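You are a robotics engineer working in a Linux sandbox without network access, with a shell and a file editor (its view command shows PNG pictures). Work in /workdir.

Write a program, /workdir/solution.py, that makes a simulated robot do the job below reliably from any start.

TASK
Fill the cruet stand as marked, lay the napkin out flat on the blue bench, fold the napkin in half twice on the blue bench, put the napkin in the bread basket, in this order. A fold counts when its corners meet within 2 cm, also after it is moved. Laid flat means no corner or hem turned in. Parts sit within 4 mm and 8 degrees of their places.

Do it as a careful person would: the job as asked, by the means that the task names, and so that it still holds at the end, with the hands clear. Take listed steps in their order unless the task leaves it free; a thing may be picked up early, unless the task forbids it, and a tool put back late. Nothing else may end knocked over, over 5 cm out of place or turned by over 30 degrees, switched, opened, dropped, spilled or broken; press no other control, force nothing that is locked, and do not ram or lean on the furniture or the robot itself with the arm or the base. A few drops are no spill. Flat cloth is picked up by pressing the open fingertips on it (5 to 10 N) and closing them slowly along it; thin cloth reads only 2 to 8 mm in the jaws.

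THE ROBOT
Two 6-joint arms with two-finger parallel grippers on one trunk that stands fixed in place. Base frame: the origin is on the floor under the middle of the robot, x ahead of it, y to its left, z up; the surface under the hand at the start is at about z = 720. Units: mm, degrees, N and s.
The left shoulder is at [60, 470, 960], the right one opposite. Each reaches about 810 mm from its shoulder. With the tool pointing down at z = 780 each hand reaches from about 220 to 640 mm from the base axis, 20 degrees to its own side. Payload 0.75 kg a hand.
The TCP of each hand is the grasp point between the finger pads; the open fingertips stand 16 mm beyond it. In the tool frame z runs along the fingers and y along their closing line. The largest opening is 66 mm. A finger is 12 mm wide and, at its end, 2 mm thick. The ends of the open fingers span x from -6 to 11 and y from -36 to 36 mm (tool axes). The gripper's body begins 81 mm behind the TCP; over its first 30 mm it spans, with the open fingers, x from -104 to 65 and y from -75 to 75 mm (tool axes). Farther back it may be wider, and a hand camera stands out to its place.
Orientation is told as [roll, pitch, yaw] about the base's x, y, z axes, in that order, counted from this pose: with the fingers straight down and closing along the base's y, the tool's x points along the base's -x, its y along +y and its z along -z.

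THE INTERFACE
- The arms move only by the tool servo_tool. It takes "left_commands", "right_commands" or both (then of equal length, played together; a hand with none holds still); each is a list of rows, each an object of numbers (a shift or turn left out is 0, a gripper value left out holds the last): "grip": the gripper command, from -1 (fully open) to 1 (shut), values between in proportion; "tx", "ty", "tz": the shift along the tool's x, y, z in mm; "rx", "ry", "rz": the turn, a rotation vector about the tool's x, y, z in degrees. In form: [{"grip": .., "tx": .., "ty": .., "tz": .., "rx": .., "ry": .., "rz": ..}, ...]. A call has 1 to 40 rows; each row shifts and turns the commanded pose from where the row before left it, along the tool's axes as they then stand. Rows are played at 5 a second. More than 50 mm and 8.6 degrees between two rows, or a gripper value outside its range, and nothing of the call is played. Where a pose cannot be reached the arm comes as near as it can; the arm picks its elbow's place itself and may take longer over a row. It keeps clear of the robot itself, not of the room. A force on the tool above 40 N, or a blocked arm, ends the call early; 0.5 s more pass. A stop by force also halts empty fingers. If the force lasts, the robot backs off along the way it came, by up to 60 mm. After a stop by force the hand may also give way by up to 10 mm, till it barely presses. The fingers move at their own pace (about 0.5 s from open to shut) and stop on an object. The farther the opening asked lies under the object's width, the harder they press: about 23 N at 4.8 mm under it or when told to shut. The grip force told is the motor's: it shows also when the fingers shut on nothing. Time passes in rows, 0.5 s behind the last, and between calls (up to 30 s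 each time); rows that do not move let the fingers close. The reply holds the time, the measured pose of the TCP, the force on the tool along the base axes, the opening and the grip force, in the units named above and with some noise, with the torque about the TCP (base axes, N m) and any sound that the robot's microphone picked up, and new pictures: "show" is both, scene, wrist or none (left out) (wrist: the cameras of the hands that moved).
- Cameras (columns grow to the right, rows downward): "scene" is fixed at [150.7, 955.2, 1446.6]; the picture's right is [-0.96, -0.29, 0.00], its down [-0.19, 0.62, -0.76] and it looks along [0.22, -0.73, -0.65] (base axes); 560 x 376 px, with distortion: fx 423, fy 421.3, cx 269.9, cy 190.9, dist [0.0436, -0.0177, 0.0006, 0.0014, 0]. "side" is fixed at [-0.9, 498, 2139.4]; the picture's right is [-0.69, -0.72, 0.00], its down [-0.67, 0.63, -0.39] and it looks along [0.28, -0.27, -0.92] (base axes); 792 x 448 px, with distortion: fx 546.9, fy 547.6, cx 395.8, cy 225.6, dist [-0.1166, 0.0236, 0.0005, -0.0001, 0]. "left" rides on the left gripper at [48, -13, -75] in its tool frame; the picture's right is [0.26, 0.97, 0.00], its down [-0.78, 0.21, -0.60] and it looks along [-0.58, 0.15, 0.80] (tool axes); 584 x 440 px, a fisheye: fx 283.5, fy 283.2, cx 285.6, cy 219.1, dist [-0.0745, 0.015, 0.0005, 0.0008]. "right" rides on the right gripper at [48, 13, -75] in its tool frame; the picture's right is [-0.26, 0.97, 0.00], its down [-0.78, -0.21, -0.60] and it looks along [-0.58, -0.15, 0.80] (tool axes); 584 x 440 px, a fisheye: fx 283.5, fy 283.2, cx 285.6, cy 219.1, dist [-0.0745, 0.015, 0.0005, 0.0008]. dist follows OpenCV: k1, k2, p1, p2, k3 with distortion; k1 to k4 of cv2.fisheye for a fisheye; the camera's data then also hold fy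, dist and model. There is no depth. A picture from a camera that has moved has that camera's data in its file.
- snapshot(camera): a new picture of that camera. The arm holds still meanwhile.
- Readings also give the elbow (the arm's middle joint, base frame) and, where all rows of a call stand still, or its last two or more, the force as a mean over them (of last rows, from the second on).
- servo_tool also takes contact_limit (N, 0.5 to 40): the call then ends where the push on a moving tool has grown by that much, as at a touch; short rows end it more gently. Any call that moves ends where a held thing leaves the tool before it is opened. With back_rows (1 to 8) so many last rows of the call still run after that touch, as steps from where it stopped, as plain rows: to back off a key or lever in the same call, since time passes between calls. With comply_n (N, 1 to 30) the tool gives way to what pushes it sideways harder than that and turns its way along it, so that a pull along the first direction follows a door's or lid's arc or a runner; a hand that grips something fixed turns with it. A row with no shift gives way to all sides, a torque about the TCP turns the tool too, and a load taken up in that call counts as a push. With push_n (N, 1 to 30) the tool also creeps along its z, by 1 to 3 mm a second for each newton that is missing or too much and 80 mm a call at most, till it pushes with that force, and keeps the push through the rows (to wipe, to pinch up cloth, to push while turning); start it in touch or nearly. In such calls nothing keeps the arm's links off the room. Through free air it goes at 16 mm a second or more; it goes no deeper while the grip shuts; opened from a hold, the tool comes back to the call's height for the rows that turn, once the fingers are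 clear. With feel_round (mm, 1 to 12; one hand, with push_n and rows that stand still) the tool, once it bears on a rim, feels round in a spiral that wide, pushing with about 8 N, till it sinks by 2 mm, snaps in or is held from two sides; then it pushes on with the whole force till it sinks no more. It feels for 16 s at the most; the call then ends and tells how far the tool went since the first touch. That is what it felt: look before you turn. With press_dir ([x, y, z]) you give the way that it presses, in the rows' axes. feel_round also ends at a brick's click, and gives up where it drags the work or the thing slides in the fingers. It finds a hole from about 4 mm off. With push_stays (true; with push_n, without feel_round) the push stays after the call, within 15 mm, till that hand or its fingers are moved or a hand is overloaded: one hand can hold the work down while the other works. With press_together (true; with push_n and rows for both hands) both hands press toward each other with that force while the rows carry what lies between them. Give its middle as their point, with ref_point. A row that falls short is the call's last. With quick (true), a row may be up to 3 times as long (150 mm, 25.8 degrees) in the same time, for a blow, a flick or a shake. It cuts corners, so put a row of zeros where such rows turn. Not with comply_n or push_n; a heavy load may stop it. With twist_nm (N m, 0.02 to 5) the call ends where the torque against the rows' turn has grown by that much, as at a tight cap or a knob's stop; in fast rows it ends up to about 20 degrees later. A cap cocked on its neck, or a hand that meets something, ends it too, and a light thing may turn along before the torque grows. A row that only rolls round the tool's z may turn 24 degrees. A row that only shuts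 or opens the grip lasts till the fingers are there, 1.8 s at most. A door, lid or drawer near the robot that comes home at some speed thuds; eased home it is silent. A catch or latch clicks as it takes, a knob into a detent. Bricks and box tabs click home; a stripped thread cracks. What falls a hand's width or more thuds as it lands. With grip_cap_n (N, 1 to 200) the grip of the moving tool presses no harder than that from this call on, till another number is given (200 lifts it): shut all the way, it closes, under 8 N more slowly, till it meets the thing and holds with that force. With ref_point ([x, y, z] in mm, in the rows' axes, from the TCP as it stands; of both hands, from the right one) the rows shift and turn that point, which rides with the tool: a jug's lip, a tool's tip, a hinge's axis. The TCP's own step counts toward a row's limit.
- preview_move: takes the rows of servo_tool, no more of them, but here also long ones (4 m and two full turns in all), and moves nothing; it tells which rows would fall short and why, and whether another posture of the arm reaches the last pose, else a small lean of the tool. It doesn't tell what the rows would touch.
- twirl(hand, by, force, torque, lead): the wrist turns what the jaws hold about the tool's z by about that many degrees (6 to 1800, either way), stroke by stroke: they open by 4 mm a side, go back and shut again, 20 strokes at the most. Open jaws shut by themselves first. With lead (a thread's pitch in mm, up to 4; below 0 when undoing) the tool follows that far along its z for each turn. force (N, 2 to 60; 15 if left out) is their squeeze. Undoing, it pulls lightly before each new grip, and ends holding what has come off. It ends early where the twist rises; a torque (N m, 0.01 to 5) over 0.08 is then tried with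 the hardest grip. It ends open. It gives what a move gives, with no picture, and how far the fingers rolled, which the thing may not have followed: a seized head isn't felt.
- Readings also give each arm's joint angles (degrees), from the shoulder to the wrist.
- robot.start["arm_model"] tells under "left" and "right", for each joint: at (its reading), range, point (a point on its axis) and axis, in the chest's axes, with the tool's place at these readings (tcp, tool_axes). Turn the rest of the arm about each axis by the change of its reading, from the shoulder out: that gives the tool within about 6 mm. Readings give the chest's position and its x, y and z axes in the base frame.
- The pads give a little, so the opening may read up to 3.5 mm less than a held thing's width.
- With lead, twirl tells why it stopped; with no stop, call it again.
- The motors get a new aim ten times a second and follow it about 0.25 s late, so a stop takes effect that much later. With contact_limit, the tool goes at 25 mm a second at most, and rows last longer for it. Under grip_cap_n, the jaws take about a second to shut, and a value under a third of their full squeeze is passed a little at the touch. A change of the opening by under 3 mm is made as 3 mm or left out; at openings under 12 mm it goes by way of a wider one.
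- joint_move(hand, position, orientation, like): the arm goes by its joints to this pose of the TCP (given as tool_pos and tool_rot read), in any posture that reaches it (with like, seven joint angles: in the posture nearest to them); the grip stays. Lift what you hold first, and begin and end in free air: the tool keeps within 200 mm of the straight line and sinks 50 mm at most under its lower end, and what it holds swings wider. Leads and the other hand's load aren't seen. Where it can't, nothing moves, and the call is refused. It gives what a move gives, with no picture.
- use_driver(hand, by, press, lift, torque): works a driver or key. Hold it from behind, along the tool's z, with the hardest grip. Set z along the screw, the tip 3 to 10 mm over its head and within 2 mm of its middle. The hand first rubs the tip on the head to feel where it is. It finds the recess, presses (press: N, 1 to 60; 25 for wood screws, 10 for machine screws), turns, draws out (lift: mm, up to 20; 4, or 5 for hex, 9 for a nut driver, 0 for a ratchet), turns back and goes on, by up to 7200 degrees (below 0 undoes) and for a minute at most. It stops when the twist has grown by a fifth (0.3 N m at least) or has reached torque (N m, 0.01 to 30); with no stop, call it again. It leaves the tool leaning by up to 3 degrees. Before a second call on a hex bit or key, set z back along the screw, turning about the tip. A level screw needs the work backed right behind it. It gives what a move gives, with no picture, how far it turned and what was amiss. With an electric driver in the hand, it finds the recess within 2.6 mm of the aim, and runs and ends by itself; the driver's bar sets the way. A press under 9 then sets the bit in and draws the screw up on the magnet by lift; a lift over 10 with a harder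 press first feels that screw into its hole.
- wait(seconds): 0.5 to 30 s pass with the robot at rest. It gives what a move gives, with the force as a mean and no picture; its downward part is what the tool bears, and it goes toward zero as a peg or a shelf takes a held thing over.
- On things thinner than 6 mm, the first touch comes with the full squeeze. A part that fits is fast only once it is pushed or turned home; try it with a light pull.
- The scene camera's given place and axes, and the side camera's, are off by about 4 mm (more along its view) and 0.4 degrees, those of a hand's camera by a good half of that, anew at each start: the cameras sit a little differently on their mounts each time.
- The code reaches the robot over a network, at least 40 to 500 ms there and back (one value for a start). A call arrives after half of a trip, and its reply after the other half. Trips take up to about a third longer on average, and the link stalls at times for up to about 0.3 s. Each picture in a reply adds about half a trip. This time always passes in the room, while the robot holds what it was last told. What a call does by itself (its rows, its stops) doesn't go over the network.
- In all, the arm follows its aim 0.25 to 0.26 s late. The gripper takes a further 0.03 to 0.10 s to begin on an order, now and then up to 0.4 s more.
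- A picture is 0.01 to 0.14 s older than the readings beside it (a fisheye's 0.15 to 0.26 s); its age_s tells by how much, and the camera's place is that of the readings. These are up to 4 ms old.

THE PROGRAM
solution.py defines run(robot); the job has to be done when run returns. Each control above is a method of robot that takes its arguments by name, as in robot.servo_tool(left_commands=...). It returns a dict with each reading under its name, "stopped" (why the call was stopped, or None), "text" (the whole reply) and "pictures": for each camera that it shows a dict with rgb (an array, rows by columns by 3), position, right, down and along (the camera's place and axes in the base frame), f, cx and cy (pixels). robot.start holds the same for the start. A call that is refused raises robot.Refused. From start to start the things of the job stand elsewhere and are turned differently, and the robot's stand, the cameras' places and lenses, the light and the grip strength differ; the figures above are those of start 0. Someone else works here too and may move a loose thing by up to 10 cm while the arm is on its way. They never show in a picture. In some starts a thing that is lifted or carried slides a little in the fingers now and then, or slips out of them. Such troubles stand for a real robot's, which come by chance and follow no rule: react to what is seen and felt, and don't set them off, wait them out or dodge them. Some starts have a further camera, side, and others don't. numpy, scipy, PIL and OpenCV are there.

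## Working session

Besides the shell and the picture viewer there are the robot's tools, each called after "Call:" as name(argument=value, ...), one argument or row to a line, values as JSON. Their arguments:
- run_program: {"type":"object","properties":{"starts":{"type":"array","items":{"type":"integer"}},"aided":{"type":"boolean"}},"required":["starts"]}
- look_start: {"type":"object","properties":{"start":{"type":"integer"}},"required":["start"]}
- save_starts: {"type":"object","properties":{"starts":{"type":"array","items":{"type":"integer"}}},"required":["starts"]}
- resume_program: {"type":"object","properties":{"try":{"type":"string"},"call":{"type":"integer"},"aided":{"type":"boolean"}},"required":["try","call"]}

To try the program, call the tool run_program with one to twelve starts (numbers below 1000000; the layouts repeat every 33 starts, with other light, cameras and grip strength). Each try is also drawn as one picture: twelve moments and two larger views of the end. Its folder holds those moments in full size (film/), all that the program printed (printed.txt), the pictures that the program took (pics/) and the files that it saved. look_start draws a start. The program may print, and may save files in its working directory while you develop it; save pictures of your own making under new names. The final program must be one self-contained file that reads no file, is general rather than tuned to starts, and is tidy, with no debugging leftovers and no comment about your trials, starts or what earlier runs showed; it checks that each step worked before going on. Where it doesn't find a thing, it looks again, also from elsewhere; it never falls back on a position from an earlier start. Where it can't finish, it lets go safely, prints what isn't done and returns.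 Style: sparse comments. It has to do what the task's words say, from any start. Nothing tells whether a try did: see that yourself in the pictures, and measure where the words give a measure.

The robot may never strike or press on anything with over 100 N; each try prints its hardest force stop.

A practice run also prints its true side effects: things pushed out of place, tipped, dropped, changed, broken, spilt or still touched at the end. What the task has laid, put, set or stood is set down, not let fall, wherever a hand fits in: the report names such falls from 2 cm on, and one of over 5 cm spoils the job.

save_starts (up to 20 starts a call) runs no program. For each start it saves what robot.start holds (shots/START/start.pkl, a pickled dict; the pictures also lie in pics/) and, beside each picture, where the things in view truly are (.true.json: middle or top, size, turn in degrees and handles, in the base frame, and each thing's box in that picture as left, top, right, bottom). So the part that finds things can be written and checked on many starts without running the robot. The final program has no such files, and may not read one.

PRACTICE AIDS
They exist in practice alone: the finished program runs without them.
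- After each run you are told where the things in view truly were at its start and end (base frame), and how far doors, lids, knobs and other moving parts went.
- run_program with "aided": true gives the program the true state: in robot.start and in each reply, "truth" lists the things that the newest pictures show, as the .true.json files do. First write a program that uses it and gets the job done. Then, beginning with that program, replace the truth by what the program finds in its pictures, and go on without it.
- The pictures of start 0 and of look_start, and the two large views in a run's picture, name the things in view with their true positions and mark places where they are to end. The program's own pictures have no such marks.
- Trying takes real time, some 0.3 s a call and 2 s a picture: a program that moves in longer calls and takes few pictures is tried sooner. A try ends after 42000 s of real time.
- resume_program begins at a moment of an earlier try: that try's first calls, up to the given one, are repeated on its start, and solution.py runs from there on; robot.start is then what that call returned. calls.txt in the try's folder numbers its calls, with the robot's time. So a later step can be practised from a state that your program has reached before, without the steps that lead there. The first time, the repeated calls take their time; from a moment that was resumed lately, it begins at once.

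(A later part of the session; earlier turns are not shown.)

View /workdir/dev/o.png

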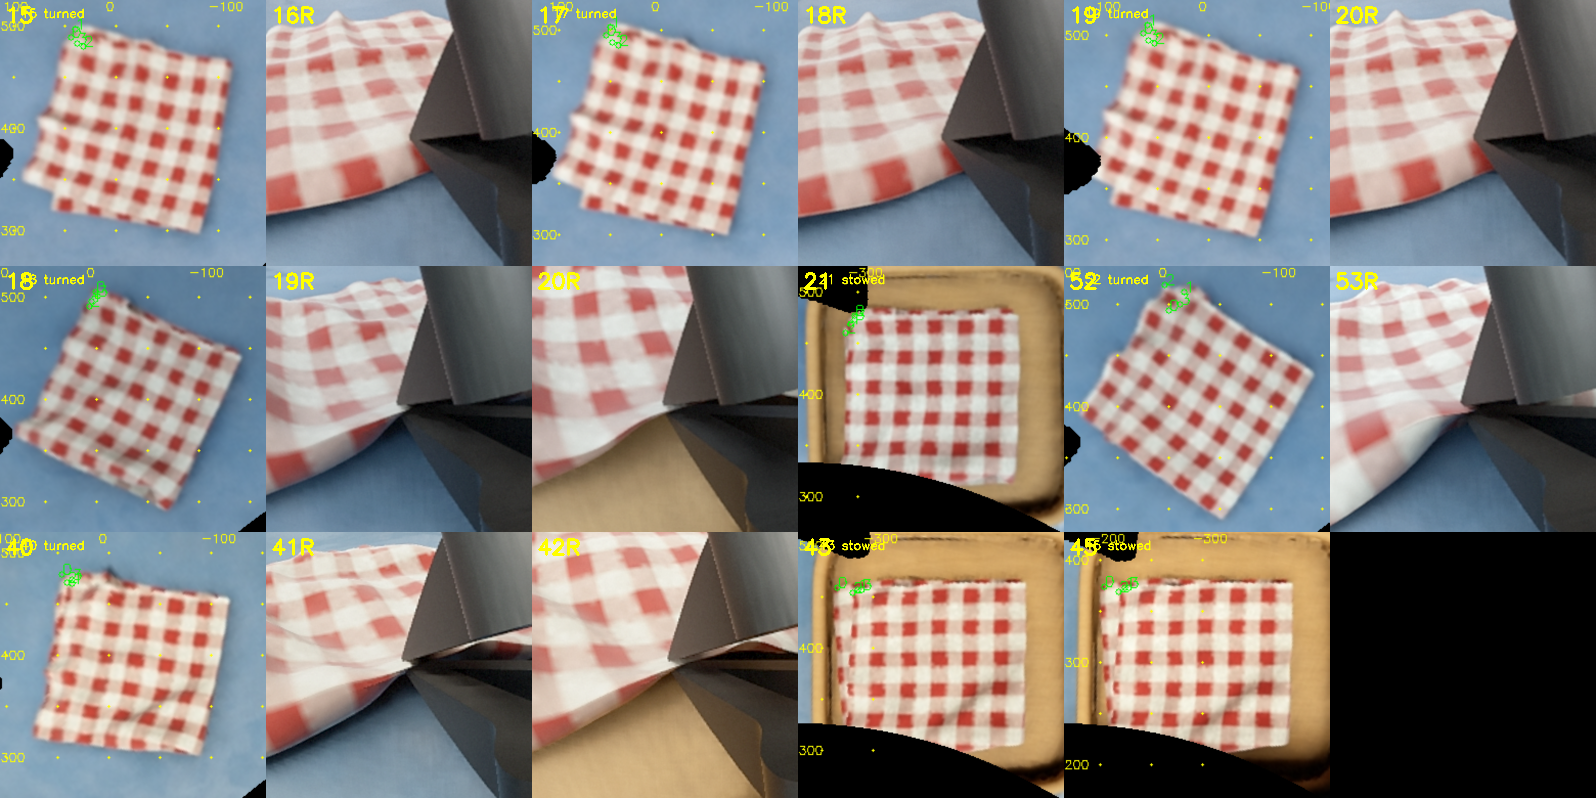

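```bash
cd /workdir/dev; wc -l parts/*; cat parts/80_job.py
```

```text
   398 parts/10_base.py
   253 parts/20_stand.py
   172 parts/30_room.py
   242 parts/40_things.py
   160 parts/50_survey.py
    86 parts/52_mover.py
   461 parts/55_fill.py
   251 parts/60_napkin.py
   551 parts/70_cloth.py
   295 parts/75_scoop.py
   146 parts/80_job.py
  3015 total


# ---------------------------------------------------------------- the job

ATTEMPTS = 20
STRIP_SPREAD, STACK_SPREAD = 13.0, 16.0  # how far apart the layers' corners may be reckoned to lie


def require(condition, trouble):
    if not condition:
        raise Mishap(trouble)


class Attempt:
    """One go at folding and stowing the flat napkin.

    Offsets tell how far corners stand back from the outermost one, across the first fold and along it.
    """

    def __init__(self, folder):
        self.folder, self.hands, self.survey = folder, folder.hands, folder.survey
        self.tip = self.weave = self.overhangs = self.upper = self.lower = None

    def top_offset(self, napkin, index, signs, z=BENCH_Z + 4):
        self.tip, offset = self.hands.inspect(napkin, index, signs, z)
        return offset

    def judge(self, offsets, most):
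        print("JUDGE", np.round(offsets, 1).tolist(), norm(np.max(offsets, 0)).round(1))
        require(norm(np.max(offsets, 0)) < most, "the napkin's corners do not meet")

    def fold_once(self, flat):
        self.weave = flat.weave()
        self.overhangs = self.hands.halve(flat)

    def check_strip(self):
        strip = self.hands.see("fold1")
        self.tip = strip.upright[3]
        require(strip.is_strip(), "the first fold is crooked")
        self.upper = self.top_offset(strip, 2, self.weave[::-1] * [-1, 1])[::-1]
        self.lower = np.maximum(self.top_offset(strip, 3, self.weave), [self.overhangs[0], 0.75 * self.upper[1]])
        self.judge([self.upper, self.lower, [self.overhangs[1], 0]], STRIP_SPREAD)
        return strip

    def fold_again(self):
        for _ in range(4):
            covered = self.folder.fold_over(self.check_strip())
            if covered:
                break
        require(covered, "the strip's layers were not all caught")
        square = self.hands.see("fold2")
        require(square.is_square(), "the second fold is crooked")
        top = self.top_offset(square, 3, -self.weave)
        print("covered", covered.corner, self.tip)
        self.lower = self.lower + np.maximum(-covered.place(at_height(self.tip, BENCH_Z))[1::-1], 0)
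        self.judge([top + self.upper, self.lower], STACK_SPREAD)
        return square

    def stow(self, square):
        self.survey.park(self.hands.rig.left)
        self.survey.see_basket()
        self.folder.turn_stack(square)
        for _ in range(3):
            square = self.hands.see("turned")
            self.tip = square.upright[0]
            require(square.is_square(), "the folds came open")
            if self.folder.stow(square):
                break
        square = self.folder.see_stowed()
        self.tip = square.upright[0]
        require(square.is_square(), "the folds came open")
        top = self.top_offset(square, 0, -self.weave, BASKET_FLOOR + 5)
        self.judge([top + self.upper, self.lower], STACK_SPREAD)


class Job:
    def __init__(self, robot):
        self.rig = Rig(robot)
        self.survey = Survey(self.rig)
        self.mover = Mover(self.rig, self.survey)
        self.filler = Filler(self.rig, self.survey, self.mover)
        self.hands = Hands(self.rig, self.survey)
        self.folder = Folder(self.hands)

    def do_napkin(self):
        tip = None
        for _ in range(ATTEMPTS):
            attempt = Attempt(self.folder)
            try:
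                attempt.fold_once(self.hands.flatten(() if tip is None else self.hands.undo(tip)))
                return attempt.stow(attempt.fold_again())
            except Mishap as mishap:
                print("mishap", mishap)
                self.hands.put_down()
                tip = attempt.tip
        raise Unfinished("the napkin is not folded in the basket")

    def clear_bench(self):
        self.survey.park(self.rig.left)
        self.survey.see_basket()
        self.survey.park(self.rig.right)
        self.survey.find_stand()
        self.mover.make_room()

    def free_hands(self):
        if self.filler.held:
            self.filler.recover()
        self.hands.put_down()

    def attempt(self, step):
        """Carries out a step, beginning it again after a mishap."""
        for _ in range(3):
            try:
                return step()
            except Mishap as mishap:
                trouble = mishap
                with contextlib.suppress(Mishap):
                    self.free_hands()
        raise Unfinished(trouble)

    def finish(self):
        self.mover.put_back()
        self.folder.see_stowed()
        self.survey.park(self.rig.right)

    def give_up(self, troubles):
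        for step in (self.free_hands, self.mover.put_back):
            with contextlib.suppress(*troubles):
                step()


def run(robot):
    job = Job(robot)
    steps = {"filling the cruet stand": lambda: job.filler.fill(job.survey.begin()),
             "making room on the bench": job.clear_bench,
             "spreading and folding the napkin and putting it in the basket": job.do_napkin,
             "putting the stand and the basket back": job.finish}
    troubles = (Unfinished, Mishap, robot.Refused, ValueError, IndexError, cv2.error)
    for index, step in enumerate(steps.values()):
        try:
            job.attempt(step)
        except troubles as trouble:
            job.give_up(troubles)
            print("Stopped: %s. Not done: %s." % (trouble, "; ".join(list(steps)[index:])))  # keep
            return
    print("The cruet stand is filled and the folded napkin is in the bread basket.")  # keep
```

```bash
cd /workdir/dev; cat parts/75_scoop.py
```

```text
# ---------------------------------------------------------------- taking several layers by their faces

SLOPE, FLIP = 38.0, 165.0
ARCH, GATHER = 62.0, 17.0
FINGER = 4.0  # how far the fingertips' middle lies from the tool's axis
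OVER_RIM = [(35, 85, 45), (-25, 92, 45), (-70, 82, 45), (-110, 62, 45), (-160, 40, 48)]  # before the rim, up, slope


def sloped(arm, tip, way, slope, flip=0, width=0):
    """The pose that slopes down along a heading, rolled about its axis, with its lower fingertip at a point."""
    yaw = way + 90 * arm.side
    axes = tool_axes([arm.side * (slope - 90), 0, yaw]) @ about_z(-arm.side * flip)
    return tipped(tip + width / 2 * axes[:, 1] * np.sign(axes[2, 1]), axes, yaw + arm.side * flip)


def cloth_at(view, points):
    """Which points show cloth, in a patch that holds some bench too."""
    rgb = sample(smooth(view, 0.8), view.project(points))
    warm = hues(rgb)[1]
    bench = np.percentile(warm, 10)
    white = np.percentile(np.r_[warm[warm > bench + 0.09], 0.1], 15)
    cloth = rgb[..., 0] - rgb[..., 2] > (bench + white) / 2 * (rgb[..., 0] + rgb[..., 2]) + 6
    return ndimage.binary_opening(cloth, np.ones((3, 3)))


class Scoop:
    """An edge that a hand takes from outside; places count from a corner along it, inward and up."""

    def __init__(self, arm, corner, along, middle, gape=40, deep=24):
        self.arm, self.corner, self.along, self.gape, self.deep = arm, corner, unit(along), gape, deep
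        across = toward(heading(along) + 90)
        self.inward = across * np.sign(across @ (middle - corner))
        self.axes = np.array([[*self.along, 0], [*self.inward, 0], UP])
        self.grasp = 40.0

    def point(self, *place):
        return at_height(self.corner, BENCH_Z) + np.stack(np.broadcast_arrays(*place), -1) @ self.axes

    def place(self, point):
        return (point - self.point(0, 0, 0)) @ self.axes.T

    def pose(self, inside, height, width=0, flip=0, slope=SLOPE, ahead=0):
        return sloped(self.arm, self.point(self.grasp + ahead, inside, height), heading(self.inward), slope, flip, width)

    def fingertip(self):
        pose = self.arm.pose()
        closing = tool_axes(pose[3:])[:, 1]
        return self.place(tip_of(pose) - self.arm.width / 2 * closing * np.sign(closing[2]))

    def find_corner(self, view, size=36):
        """The place of the cloth's corner."""
        steps = np.arange(size, -20, -0.5)
        score = (cloth_at(view, self.point(steps[:, None], steps, 3)) - 0.5).cumsum(0).cumsum(1)
        print("corner", steps[list(np.unravel_index(score.argmax(), score.shape))])
        return np.minimum(steps[list(np.unravel_index(score.argmax(), score.shape))], 20)

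    def follow_corner(self, view):
        self.corner = self.point(*self.find_corner(view), 0)[:2]

    def edge(self, view):
        """The cloth's lower edge, taken to rise upright from where it lies on the bench."""
        points = self.point(np.arange(-20, 100.0)[:, None], np.arange(-15, 24, 0.5), 1)
        cloth = cloth_at(view, points)
        if cloth.any(1).sum() < 50:
            raise Mishap("the napkin's hem was not found")
        seen, eye = self.place(points[np.arange(len(points)), cloth.argmax(1)][cloth.any(1)]), self.place(view.position)
        seen = seen[np.argmin(seen[:10, 1] + 0.5 * seen[:10, 0]):]
        return eye + (seen - eye) * (np.percentile(seen[:, 1], 20) - eye[1]) / (seen - eye)[:, 1:2]


def mouth(edge):
    """Where a finger finds the most room under an edge, and that room."""
    places = edge[0, 0] + np.arange(75)
    heights = np.interp(places, edge[:, 0], edge[:, 2])
    feet = [np.argmin(heights[:25] + 0.1 * places[:25]), 40 + np.argmin(heights[40:] + 0.1 * places[40:])]
    heights -= np.polyval(np.polyfit(places[feet], heights[feet], 1), places)
    room = ndimage.minimum_filter1d(heights, 11)
    best = 14 + np.argmax((room + 0.5 * ndimage.uniform_filter1d(heights, 11))[14:60])
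    return places[best] + 1, room[best]


class Folder:
    def __init__(self, hands):
        self.hands, self.rig, self.survey, self.room = hands, hands.rig, hands.survey, hands.room

    def together(self, scoops, route, speed, width=None, **options):
        grips = None if width is None else {scoop.arm: grip_for(width) for scoop in scoops}
        if self.rig.move({scoop.arm: route(scoop) for scoop in scoops}, speed, grips, **options):
            raise Mishap("the napkin could not be carried")

    def jaws(self, scoops, pose, first, last):
        """Opens or shuts the jaws while the lower finger stays."""
        widths = np.r_[np.linspace(first, last, int(abs(last - first) / 7) + 2)[1:], last]
        self.rig.play({scoop.arm: [pose(scoop, width) for width in widths] for scoop in scoops},
                      {scoop.arm: [grip_for(width) for width in widths] for scoop in scoops})

    def slide_in(self, scoop, clear=2.0):
        """Feels for the bench beside the cloth and leads the lower finger in just clear of it; returns its height."""
        self.together([scoop], lambda s: [s.pose(-18, 5, s.gape)], 100, scoop.gape)
        self.rig.settle([scoop.arm], 1.5, 3)
        self.together([scoop], lambda s: [s.pose(-18, -4, s.gape)], 20, pressing=True)
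        floor, trim = scoop.fingertip()[2], 1.0
        for inside in (-16, -12, -8, -4, *range(0, scoop.deep + 1, 6)):
            height = floor + clear + max(inside - 6, 0) / 10
            self.rig.move({scoop.arm: [scoop.pose(inside, height + trim, scoop.gape)]}, 40, pressing=True)
            _, reached, up = scoop.fingertip()
            trim += 0.5 * (height - up) + 0.5 * (inside - reached > 2)
            print((scoop.fingertip() - [scoop.grasp, inside, floor]).round(1).tolist(), end=" ")
        self.debug("under", [scoop])
        return floor

    def clamp(self, scoop, height):
        self.together([scoop], lambda s: [s.pose(s.deep, height, s.gape)], 50)
        self.jaws([scoop], lambda s, width: s.pose(s.deep, height, width), scoop.gape, 0)
        print("clamp", scoop.arm.width, scoop.fingertip())
        self.debug("clamped", [scoop])
        return scoop.arm.width

    def take_hems(self, scoop):
        """Clamps the strip's open corner while the other hand arches the hems; tells whether it has both layers."""
        rig, hands, arm, other = self.rig, self.hands, scoop.arm, self.rig.other(scoop.arm)
        over = lambda *place: sloped(other, scoop.point(ARCH / 2 + 17, *place), heading(-scoop.inward), 52, -90)
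        rig.travel({arm: [scoop.pose(-26, 14, scoop.gape)], other: [over(45, 50)]}, 120, {other: grip_for(ARCH)})
        scoop.follow_corner(rig.look(arm))
        rig.travel({arm: [scoop.pose(-30, 6, scoop.gape)], other: [over(28, 14)]}, 90)
        rig.settle([other], 1.5, 3)
        hands.touch_down({other: over(28, 6)}, 10)
        for gather in (GATHER, GATHER + 6, GATHER + 12):
            hands.work_jaws({other: other.goal}, {other: 1.6 * scoop.along}, ARCH - gather)
            self.debug("arched", [scoop])
            edge = scoop.edge(rig.look(arm))
            place, room = mouth(edge)
            print("mouth", edge[0], place, room)
            if room > 2.5:
                break
        scoop.corner, scoop.grasp = scoop.point(0, edge[0, 1], 0)[:2], place + FINGER
        floor = self.slide_in(scoop, 0.5)
        hands.work_jaws({other: other.goal}, {other: 1.2 * scoop.along}, ARCH)
        scoop.grasp = 28
        self.together([scoop], lambda s: [s.pose(s.deep, floor + 3, s.gape, ahead=-3)], 30)
        self.debug("slid", [scoop])
        hands.unload([other])
        rig.travel({other: [over(46, 18), over(95, 75)]}, 100)
        self.clamp(scoop, floor + 3)
        end = scoop.find_corner(rig.look(arm), 45)[0]
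        scoop.corner, scoop.grasp = scoop.corner + end * scoop.along, scoop.grasp - end
        self.together([scoop], lambda s: [s.pose(s.deep, 45, ahead=12)], 70)
        return self.has_all(scoop)

    def take_crease(self, scoop):
        """Clamps the crease as near to its end as it can be caught."""
        for scoop.grasp in (24, 40, 60):
            self.together([scoop], lambda s: [s.pose(-16, 80, 0, -45, 46), s.pose(-26, 14, s.gape)], 150, scoop.gape)
            scoop.follow_corner(self.rig.look(scoop.arm))
            if self.clamp(scoop, self.slide_in(scoop) + 3) > 0.6:
                break

    def give_back(self, scoops):
        """Lays lifted edges down where they were."""
        self.together(scoops, lambda s: [s.pose(s.deep, 22, ahead=4), s.pose(s.deep, 9, ahead=-4)], 60)
        self.jaws(scoops, lambda s, width: s.pose(s.deep, 9, width, ahead=-4), 0, 28)
        self.together(scoops, lambda s: [s.pose(-18, 9, 28, ahead=-4), s.pose(-28, 50, 28)], 60)

    def let_go(self, scoop, height):
        """Lays a corner down that has been turned over, and draws the finger out from under it."""
        over = lambda inside, height, width: scoop.pose(inside, height, width, FLIP, SLOPE + 5)
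        self.together([scoop], lambda s: [over(s.deep, height, 0)], 60)
        self.rig.settle([scoop.arm], 1.5, 3)
        self.debug("laid", [scoop])
        self.jaws([scoop], lambda s, width: over(s.deep, height, width), 0, 30)
        self.together([scoop], lambda s: [over(-18, height, 30), over(-28, 70, 30)], 60)

    def withdraw(self, scoops, flip=0):
        self.together(scoops, lambda s: [s.pose(-40, 200, 16, flip * share, ahead=150 - 80 * share - s.grasp)
                                         for share in np.linspace(1, 0, 5)], 200)

    def has_all(self, scoop):
        """Whether no cloth is left lying under a lifted corner."""
        view, points = self.rig.look(scoop.arm), scoop.point(np.arange(0, 21, 2)[:, None], np.arange(4, 25, 2), 2)
        under = np.mean(hues(sample(smooth(view, 1), view.project(points)))[1] > 0)
        print("under", under)
        self.debug("lifted", [scoop])
        return under < 0.04 and scoop.arm.width > 0.6

    def tauten(self, held, drawn):
        """Lifts the clamped end and draws it taut."""
        for drawn.deep in range(drawn.deep, -20, -7):
            self.together([held, drawn], lambda s: [s.pose(s.deep, 68, ahead=25)], 70, pressing=drawn.deep < 10)
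            lag = sum(scoop.fingertip()[1] - scoop.deep for scoop in (held, drawn))
            print("lag", drawn.deep, lag)
            if drawn.deep < 10 and lag > 4:
                break
        drawn.deep += lag

    def take_end(self, creased, open_):
        """Lifts the strip's end by both corners; tells whether all its layers came along."""
        rig, arm = self.rig, open_.arm
        above = sloped(creased.arm, open_.point(48, 100, 180), heading(-open_.inward), 52, -90)
        rig.travel({arm: [open_.pose(*place, 0, -45, 46) for place in ((-70, 200), (-24, 65))],
                    creased.arm: [above, raised(above, -60)]}, 220, {arm: grip_for(open_.gape)})
        if not self.take_hems(open_):
            self.give_back([open_])
            return False
        self.together([open_], lambda s: [s.pose(s.deep, 10, ahead=-2)], 70)
        self.take_crease(creased)
        self.tauten(open_, creased)
        if self.has_all(open_) and creased.arm.width > 0.6:
            return True
        self.give_back([creased, open_])
        return False

    def arc(self, start, end, share):
        """A pose on the way of a corner that is turned over onto another; halfway the hand lies level."""
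        ahead, high = (1 - np.cos(np.pi * share)) / 2, np.sin(np.pi * share)
        first, last = start.point(start.grasp, start.deep, 16), end.point(end.grasp + 14, end.deep, 32)
        tip = first + ahead * (last - first) + (153 - start.grasp) * high * UP
        for slope in np.arange(SLOPE + 5 * share - 40 * high ** 2, 50, 2):
            pose = sloped(start.arm, tip, heading(start.inward), slope, FLIP * share)
            if self.room.clearance(start.arm, pose, 0) > 15:
                break
        return pose

    def fold_over(self, napkin):
        """Turns the near end of the strip over onto its far end; returns the open corner that it covered, if any."""
        rig = self.rig
        far_left, near_left, near_right, far_right = napkin.upright
        sides = (rig.left, near_left, far_left, 40, 12), (rig.right, near_right, far_right, 28, 24)
        ends = {Scoop(arm, near, far - near, napkin.middle, *bite): Scoop(arm, far, near - far, napkin.middle)
                for arm, near, far, *bite in sides}
        creased, open_ = ends
        if not self.take_end(creased, open_):
            self.withdraw(ends)
            return None
        for start, end in ends.items():
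            end.grasp, end.deep = start.grasp, start.deep
        self.together(ends, lambda s: [self.arc(s, ends[s], share / 12) for share in range(3, 13)], 110)
        rig.settle(rig.arms, 2, 2)
        self.debug("over", ends.values())
        for end in ends.values():
            end.follow_corner(rig.look(end.arm))
        span = lambda scoops: np.subtract(*(s.point(s.grasp, s.deep, 0)[:2] for s in scoops)) @ open_.inward
        ends[creased].deep += span(ends.values()) - span(ends)
        print("left", ends[creased].deep)
        self.together(ends.values(), lambda s: [s.pose(s.deep, 26, 0, FLIP, SLOPE + 5)], 60)
        self.let_go(ends[creased], 22)
        self.let_go(ends[open_], 12)
        self.withdraw(list(ends.values()), FLIP)
        return ends[open_]

    def turn_stack(self, napkin):
        """Slides the stack under the open fingertips till its crease, which lies near, faces the basket."""
        hands, arm, basket = self.hands, self.rig.right, self.room.basket
        _, left, right, _ = napkin.upright
        inward = heading(left - right) - 90
        holds = [hold for _, hold in hands.holds(arm, napkin.middle, inward - 45, 66, tilts=2)]
        hold = min(holds, key=lambda hold: abs(hold.yaw - 45) - abs(hold.pitch))
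        spin, shift = wrap(basket[2] + 90 - inward), basket[:2] + 355 * toward(basket[2] + 90) - hold.point
        route = np.array([hold.pose(hold.point + share * shift, 2, share * spin, (1 - share) * hold.pitch)
                          for share in np.linspace(0, 1, 7)])
        hands.approach({arm: raised(route[0], 18)}, 66)
        self.rig.settle([arm], 2, 2)
        pressed = hands.touch_down({arm: route[0]}, 6)[arm] - route[0]
        self.rig.move({arm: route[1:] + pressed}, 40, pressing=True)
        hands.lift_off([arm])

    def stow(self, napkin):
        """Draws the stack by its crease over the rim into the basket; tells whether it got hold of it."""
        arm, basket = self.rig.right, self.room.basket
        _, _, near, far = napkin.upright
        crease = Scoop(arm, near, far - near, napkin.middle)
        rim = Scoop(arm, basket[:2] + BASKET_HALF * toward(basket[2] + 90), toward(basket[2]), napkin.middle)
        crease.grasp, rim.grasp = norm(far - near) / 2, 0
        self.together([crease], lambda s: [s.pose(-16, height, s.gape) for height in (200, 20)], 160, crease.gape)
        self.slide_in(crease)
        if self.clamp(crease, 16) < 1.7:
            self.give_back([crease])
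            return False
        route = [crease.pose(crease.deep, 45)] + [rim.pose(*step[:2], slope=step[2]) for step in OVER_RIM]
        self.together([rim], lambda s: route + [s.pose(-186, 24, slope=58)], 70)
        self.debug("laid")  # dev
        self.jaws([rim], lambda s, width: s.pose(-186, 22, width, slope=62), 0, 18)
        self.together([rim], lambda s: [s.pose(*at, 18, slope=72) for at in ((-200, 28), (-210, 45), (-210, 100))], 50)
        return True

    def see_stowed(self):
        arm, basket = self.rig.right, self.room.basket
        pose = viewpoint(arm, at_height(basket, BASKET_FLOOR), basket[2], 5, 330)
        napkin = Napkin([self.survey.see(arm, pose + [aside, 0, 0, 0, 0, 0]) for aside in (-40, 40)],
                        self.room, BASKET_FLOOR + 6)
        if napkin.area < 0.08 * SIDE ** 2 or not self.room.in_basket(napkin.outline):
            raise Mishap("the napkin is not in the basket")
        self.hands.debug("stowed", napkin)
        return napkin
```

```bash
cd /workdir/dev; sed -n 1,330p parts/70_cloth.py
```

```text
# ---------------------------------------------------------------- handling the napkin

BITE = 45.0
INSET = 15.5
HANG = 285.0
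HEM = 15.0
BACK, DRAG = 16.0, 24.0
FLIP_SPIN = 45.0
RIDGE_FORCE = 10
DRIFT = 4.0  # how far the fingertips creep toward the robot as they are pressed down


class Hold:
    """A pinch at a point; its fingers close along a heading, which leads into the cloth."""

    def __init__(self, arm, point, inward, yaw, pitch, width=BITE):
        self.arm, self.point, self.inward = arm, np.asarray(point, float), inward
        self.yaw, self.pitch, self.width = yaw, pitch, width
        self.spin, self.last_pitch = 0, pitch
        self.shut = self.point + width / 2 * toward(inward)

    def pose(self, xy, height=0, spin=0, pitch=None):
        yaw = self.yaw + spin
        axes = tool_axes([0, self.pitch if pitch is None else pitch, yaw])
        return tipped(at_height(xy, TOUCH_Z + height), axes, yaw)

    def carried(self, xy, height, spin=0, pitch=None):
        return leaned(self.arm, self.pose(xy, height, spin, pitch))


class Hands:
    def __init__(self, rig, survey):
        self.rig, self.survey, self.room = rig, survey, survey.room
        self.width, self.chance = BITE, np.random.default_rng(0)

    def look(self, target):
        arms = self.rig.arms
        self.rig.travel({arm: [within_reach(arm, raised(arm.goal, max(0, 930 - arm.goal[2])), 3),
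                               self.survey.overview(arm, target)] for arm in arms}, 220, {arm: -1 for arm in arms})
        return [self.rig.look(arm) for arm in arms]

    def see(self, tag="look"):
        for target in ([430.0, 0], [400.0, -150], [400.0, 150]):
            napkin = Napkin(self.look(np.array(target)), self.room)
            if napkin.area > 0.08 * SIDE ** 2:
                self.debug(tag, napkin)
                return napkin
        raise Unfinished("the napkin was not found")

    def stereo_poses(self, arm, point):
        radial = heading(point - arm.shoulder[:2])
        aside = np.r_[85 * toward(radial + 90), 0, 0, 0, 0]
        for distance, slant in itertools.product(range(200, 400, 25), (5, 15, -5, 25, 35)):
            pose = viewpoint(arm, at_height(point, BENCH_Z), radial, slant, distance)
            if all(in_reach(arm, pose + way * aside, 6) and self.room.clearance(arm, pose + way * aside, 66) > 20
                   for way in (-1, 0, 1)):
                return pose - aside, pose + aside
        raise Mishap("the napkin could not be seen from near")

    def inspect(self, napkin, index, signs, z=BENCH_Z + 4):
        """Looks from near at a corner of the folded napkin; returns it, and how far the top layer stands back."""
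        corner, after, _, before = np.roll(napkin.upright, -index, 0)
        arm, axes = self.rig.right, unit(np.array([after, before]) - corner)
        views = [self.survey.see(arm, pose) for pose in self.stereo_poses(arm, corner + 14 * axes.sum(0))]
        self.debug("near", None, (views, corner, axes, signs, z))
        near = Napkin(views, self.room, z)
        if not near.area:
            raise Mishap("the napkin's corner was not found")
        return near.layers(corner, axes, signs)

    def level_pitches(self, arm, xy, yaw, width):
        """The tilts at which both fingertips can be set on a point, the least first."""
        for pitch in sorted(range(-48, 49, 6), key=abs):
            pose = tipped(at_height(xy, TOUCH_Z), tool_axes([0, pitch, yaw]), yaw)
            if in_reach(arm, pose, 4) and self.room.clearance(arm, pose, width) > 5:
                yield pitch

    def holds(self, arm, point, inward, width=BITE, leeway=(0,), tilts=1):
        """Possible pinches at a point, with their costs, the cheapest first."""
        radial, found = heading(point - arm.shoulder[:2]), []
        for off, flip in itertools.product(leeway, (0, 180)):
            yaw = radial + wrap(inward + off - 90 + flip - radial)
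            for pitch in itertools.islice(self.level_pitches(arm, point, yaw, width), tilts):
                cost = abs(off) + 0.7 * abs(pitch) + 0.1 * abs(yaw - radial)
                found.append((cost, Hold(arm, point, inward + off, yaw, pitch, width)))
        return sorted(found, key=lambda entry: entry[0])

    def pairs(self, options):
        """Pinches for both hands that leave each other room."""
        for pair in sorted(itertools.product(*options), key=lambda pair: pair[0][0] + pair[1][0]):
            holds = [hold for _, hold in pair]
            if between_hands(self.rig.arms, [hold.pose(hold.point) for hold in holds], holds[0].width) > 30:
                yield holds

    def touch_down(self, poses, force=7):
        """Lowers the fingertips till both bear on what is under them; returns the goals that keep them so."""
        pushes = {arm: arm.give(-(force[arm] if isinstance(force, dict) else force) * UP) for arm in poses}
        goals = {arm: pose + pushes[arm] for arm, pose in poses.items()}
        for _ in range(6):
            self.rig.move({arm: [goal] for arm, goal in goals.items()}, 40, pressing=True)
            done = True
            for arm, pose in poses.items():
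                now = arm.pose()
                held, roll = now[2] - goals[arm][2], pose[3] - now[3]
                if held < -0.6 * pushes[arm][2]:
                    goals[arm][2], done = now[2] + pushes[arm][2], False
                if abs(roll) > 0.2:
                    goals[arm][3], done = goals[arm][3] + roll, False
            if done:
                break
        return goals

    def work_jaws(self, goals, inward, width, draw=0):
        """Shuts or opens the jaws on the bench; the finger that lies toward inward stands still, or draws back."""
        travel = max(abs(width - arm.width) for arm in goals)
        done = np.r_[np.linspace(0, 1, int(travel / 4.5) + 2)[1:], 1, 1]
        paths, grips = {}, {}
        for arm, goal in goals.items():
            closing = tool_axes(goal[3:])[:, 1]
            shift = closing * (closing[:2] @ inward[arm]) * ((arm.width - width) / 2 - draw)
            paths[arm] = goal + done[:, None] * np.r_[shift, 0, 0, 0]
            grips[arm] = arm.grip + done * (grip_for(width) - arm.grip)
        self.rig.play(paths, grips, pressing=True)

    def unload(self, arms):
        self.rig.play({arm: [raised(arm.pose(), rise) for rise in (-2, 1, 1, 1, 3)] for arm in arms}, pressing=True)

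    def lift_off(self, arms):
        self.unload(arms)
        self.rig.travel({arm: [within_reach(arm, raised(arm.pose(), 70), 3)] for arm in arms})

    def approach(self, poses, width):
        rig = self.rig
        rig.travel({arm: [within_reach(arm, raised(pose, 180) + [0, 40 * arm.side, 0, 0, 0, 0], 4), raised(pose, 60)]
                    for arm, pose in poses.items()}, 220, {arm: grip_for(width) for arm in poses})
        rig.travel({arm: [raised(pose, 12)] for arm, pose in poses.items()}, 90)

    def bite(self, poses, inward, width, force=7):
        """Presses the open fingertips on the cloth and gathers it between them."""
        self.rig.settle(list(poses), 1.5, 3)
        goals = self.touch_down(poses, force)
        self.work_jaws(goals, inward, width)
        self.unload(poses)

    def pinch(self, poses, inward, width, force=7):
        self.approach(poses, width)
        self.debug("hover")
        self.bite(poses, inward, 0, force)
        print("pinch", [(arm.width, tip_of(arm.pose()).round(1)) for arm in poses])

    def fits(self, holds, route, width=4):
        arms = [hold.arm for hold in holds]
        return all(all(in_reach(arm, pose, 3) and self.room.clearance(arm, pose, width) > 4 for arm, pose in zip(arms, poses))
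                   and (len(arms) == 1 or between_hands(arms, poses, width) > 22) for poses in route)

    def carry(self, holds, route, speed=150, **options):
        stopped = self.rig.move({hold.arm: poses for hold, poses in zip(holds, zip(*route))}, speed, **options)
        if stopped or min(hold.arm.width for hold in holds) < 0.6:
            print("lost", stopped, [hold.arm.width for hold in holds])
            raise Mishap("the napkin could not be carried")

    def put_down(self):
        """Lowers whatever cloth is still held to the bench and lets go."""
        rig = self.rig
        holding = [arm for arm in rig.arms if arm.grip > 0 and arm.width > 0.6]
        for arm in rig.arms:
            if arm not in holding:
                self.survey.go(arm, self.survey.parking(arm), 66)
        routes = {}
        for arm in holding:
            tip = tip_of(arm.pose())
            xy = tip[:2] if len(holding) == 2 else np.array([400, 110 * arm.side])
            routes[arm] = [leaning(arm, at_height(np.maximum(xy, (290, -999)), z), arm.goal[5])
                           for z in (tip[2], TOUCH_Z + 25)]
        if routes:
            rig.move(routes, 120)
            rig.set_grip({arm: grip_for(40) for arm in holding})
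            rig.travel({arm: [within_reach(arm, raised(arm.pose(), 70), 3)] for arm in holding})

    def bar(self, holds, middle, span, height, across=90, share=1):
        """Poses for both hands with their fingertips on a level line, by that share turned for laying."""
        return [hold.carried(np.asarray(middle) + hold.arm.side * span / 2 * toward(across), height, share * hold.spin,
                             hold.pitch + share * (hold.last_pitch - hold.pitch)) for hold in holds]

    def lay_route(self, holds, span, way, flip):
        """From hanging to lying; it drags the hem a little where it first touches."""
        bar = lambda x, height: self.bar(holds, [x, 0], span, height)
        lasts = range(int(min(590, self.room.ledge[0] - 75)), 500, -15) if way > 0 else range(285, 340, 10)
        for last in lasts:
            pitches = [next(self.level_pitches(hold.arm, [last, hold.arm.side * span / 2], hold.yaw + hold.spin, 25), None)
                       for hold in holds]
            if None in pitches:
                continue
            for hold, pitch in zip(holds, pitches):
                hold.last_pitch = pitch
            for first in range(215, 260, 15) if way > 0 else range(int(min(660, self.room.ledge[0] - 25)), 540, -15):
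                route = [bar(first, HANG + 15), bar(first + way * 70, HANG - 28), bar(last - way * (DRAG + 10 * flip), 30)]
                if self.fits(holds, route):
                    return route
        return None

    def land(self, holds, poses, way=0):
        """Sets the pinched tips down moving backward, so that they trail outward, and unrolls the pinch."""
        rig = self.rig
        inward = {hold.arm: toward(hold.inward + hold.spin) for hold in holds}
        back = lambda hold, pose, by, height: hold.pose(tip_of(pose)[:2] + by * inward[hold.arm], height, hold.spin,
                                                        hold.last_pitch)
        rig.settle(list(inward), 3, 2)
        self.carry(holds, [[back(hold, pose, by, height) for hold, pose in zip(holds, poses)]
                           for by, height in ((2, 18), (BACK, 3))], 40, pressing=True)
        goals = self.touch_down({hold.arm: back(hold, pose, BACK, 0) for hold, pose in zip(holds, poses)}, 4)
        self.debug("landed")
        self.work_jaws(goals, inward, min(holds[0].width + 4, 66), BACK)
        if way:
            rig.move({arm: [arm.goal + [way * (DRAG + 3), 0, 0, 0, 0, 0]] for arm in inward}, 50, pressing=True)
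        self.lift_off(inward)

    def take(self, holds):
        floor = lambda point: (BASKET_FLOOR - BENCH_Z) * self.room.in_basket(point)
        self.pinch({hold.arm: hold.pose(hold.point, floor(hold.point)) for hold in holds},
                   {hold.arm: toward(hold.inward) for hold in holds}, holds[0].width)

    def corner_holds(self, arm, corner, count=6):
        point = corner.tip + (INSET + self.width / 2) * toward(corner.inward)
        return self.holds(arm, point, corner.inward, self.width, (0, 15, -15, 30, -30, 45, -45))[:count]

    def plan_spread(self, corners, body, flip):
        arms = self.rig.arms
        way = 1 if wrap(heading(body - corners[1].tip) - heading(corners[0].tip - corners[1].tip)) > 0 else -1
        for holds in itertools.islice(self.pairs(list(map(self.corner_holds, arms, corners))), 8):
            for hold, corner in zip(holds, corners):
                hold.spin = wrap(90 + 90 * way + hold.arm.side * way * (FLIP_SPIN if flip else 45) - corner.inward)
            if not self.lay_route(holds, 250, -way if flip else way, flip):
                continue
            line, middle = holds[0].shut - holds[1].shut, (holds[0].shut + holds[1].shut) / 2
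            route = [self.bar(holds, middle + f * ([420, 0] - middle), norm(line) - 6 * f, 60 + 280 * f,
                              heading(line) + f * wrap(90 - heading(line)), f) for f in np.linspace(0, 1, 5)]
            if self.fits(holds, route):
                return holds, route, -way if flip else way, flip
        return None

    def stretch(self, holds, span):
        arms = self.rig.arms
        for want in np.arange(span + 6, 345, 12):
            self.carry(holds, [self.bar(holds, [420, 0], want, 340)], 60, pressing=True)
            span = norm(tip_of(arms[0].pose()) - tip_of(arms[1].pose()))
            if want - span > 5:
                break
        print("span", span.round(), [arm.width for arm in arms])
        return span - 2

    def spread(self, holds, route, way, flip):
        """Lifts the napkin by two tips, draws it taut between them and lays it out."""
        self.take(holds)
        self.carry(holds, route[:1], 90)
        self.carry(holds, route[1:])
        span = self.stretch(holds, norm(holds[0].shut - holds[1].shut))
        lay = self.lay_route(holds, span, way, flip)
        if lay is None:
            raise Mishap("the napkin could not be carried")
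        self.carry(holds, [[raised(pose, 30) for pose in lay[0]], lay[0]])
        self.rig.settle(self.rig.arms, 4, 2)
        self.debug("start")
        self.carry(holds, lay[1:], 120)
        self.debug("laid")
        self.land(holds, lay[-1], 0 if flip else way)

    def plan_trail(self, corner, twist):
        options = sorted((entry for arm in self.rig.arms for entry in self.corner_holds(arm, corner)), key=lambda entry: entry[0])
        for _, hold in options:
            side = hold.arm.side
            first = np.array([290.0, -150 * side])
            for last in np.array([[570, 220], [570, 180], [570, 140], [520, 140]]) * [1, side]:
                hold.spin = wrap(heading(first - last) - hold.inward + twist)
                hold.last_pitch = next(self.level_pitches(hold.arm, last, hold.yaw + hold.spin, 50), None)
                if hold.last_pitch is None:
                    continue
                above = np.array([400.0, 0])
                route = [[hold.carried(hold.shut, 60)], [hold.carried(hold.shut + 0.5 * (above - hold.shut), 300)],
                         [hold.carried(above, 450, hold.spin / 2, 0)], [hold.carried(first, 440, hold.spin, 0)],
                         [hold.carried(first + 0.2 * (last - first), 340, hold.spin, 0)],
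                         [hold.carried(last, 30, hold.spin, hold.last_pitch)]]
                if self.fits([hold], route):
                    return [hold], route
        return None

    def trail(self, holds, route):
        """Lifts the napkin by one tip till it hangs, and draws it out across the bench."""
        self.survey.park(self.rig.other(holds[0].arm))
        self.take(holds)
        self.carry(holds, route[:1], 90)
        self.carry(holds, route[1:4])
        self.debug("start")
        self.carry(holds, route[4:], 130)
        self.land(holds, route[-1])

    def open_out(self, napkin, last, flip=False, twist=0, daring=0):
        """Lays the napkin out anew, by corners far from the last points.

        With flip its other face comes up; with a twist it is laid on its edge, so that a fold falls open.
        """
        def worth(corner):
            trailing = min([norm(corner.tip - point) for point in last], default=0) > 200
            usual = np.clip(corner.trueness, 0, 0.8) + 0.3 * (corner.opening < 105) + 0.3 * trailing
            return (1 - corner.opening / 100 if twist else usual) + daring * self.chance.random()

        worths = {corner: worth(corner) for corner in napkin.corners}
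        corners = sorted(worths, key=worths.get, reverse=True)
        pairs = [(a, b) for a, b in itertools.permutations(corners[:6], 2) if 150 < norm(a.tip - b.tip) < 350]
        pairs.sort(key=lambda pair: -sum(map(worths.get, pair)) - norm(pair[0].tip - pair[1].tip) / 600
                   + abs(wrap(heading(pair[0].tip - pair[1].tip) - 90)) / 600)
        for pair in pairs if not twist and (last or napkin.area > 0.4 * SIDE ** 2) else ():
            plan = self.plan_spread(pair, napkin.middle, flip)
            if plan:
                print("spread", [(c.tip.round().tolist(), round(float(c.trueness), 2)) for c in pair], plan[2], "FLIP" * flip, self.width)  # dev
                self.spread(*plan)
                return [tip_of(arm.goal)[:2] for arm in self.rig.arms]
        for corner, turned in itertools.product(corners, (twist, -twist) if twist else (0,)):
            plan = self.plan_trail(corner, turned)
            if plan:
                print("trail", corner.tip.round(), round(corner.trueness, 2), plan[0][0].arm.name, turned, self.width)  # dev
                self.trail(*plan)
                return [tip_of(plan[0][0].arm.goal)[:2]]
        raise Unfinished("the napkin lies where it cannot be picked up")

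    def touches(self, arm, points, beside=None):
        """Ways to lead the shut fingertips through points on the bench, the most upright first."""
        radial, found = heading(np.mean(points, 0) - arm.shoulder[:2]), []
```

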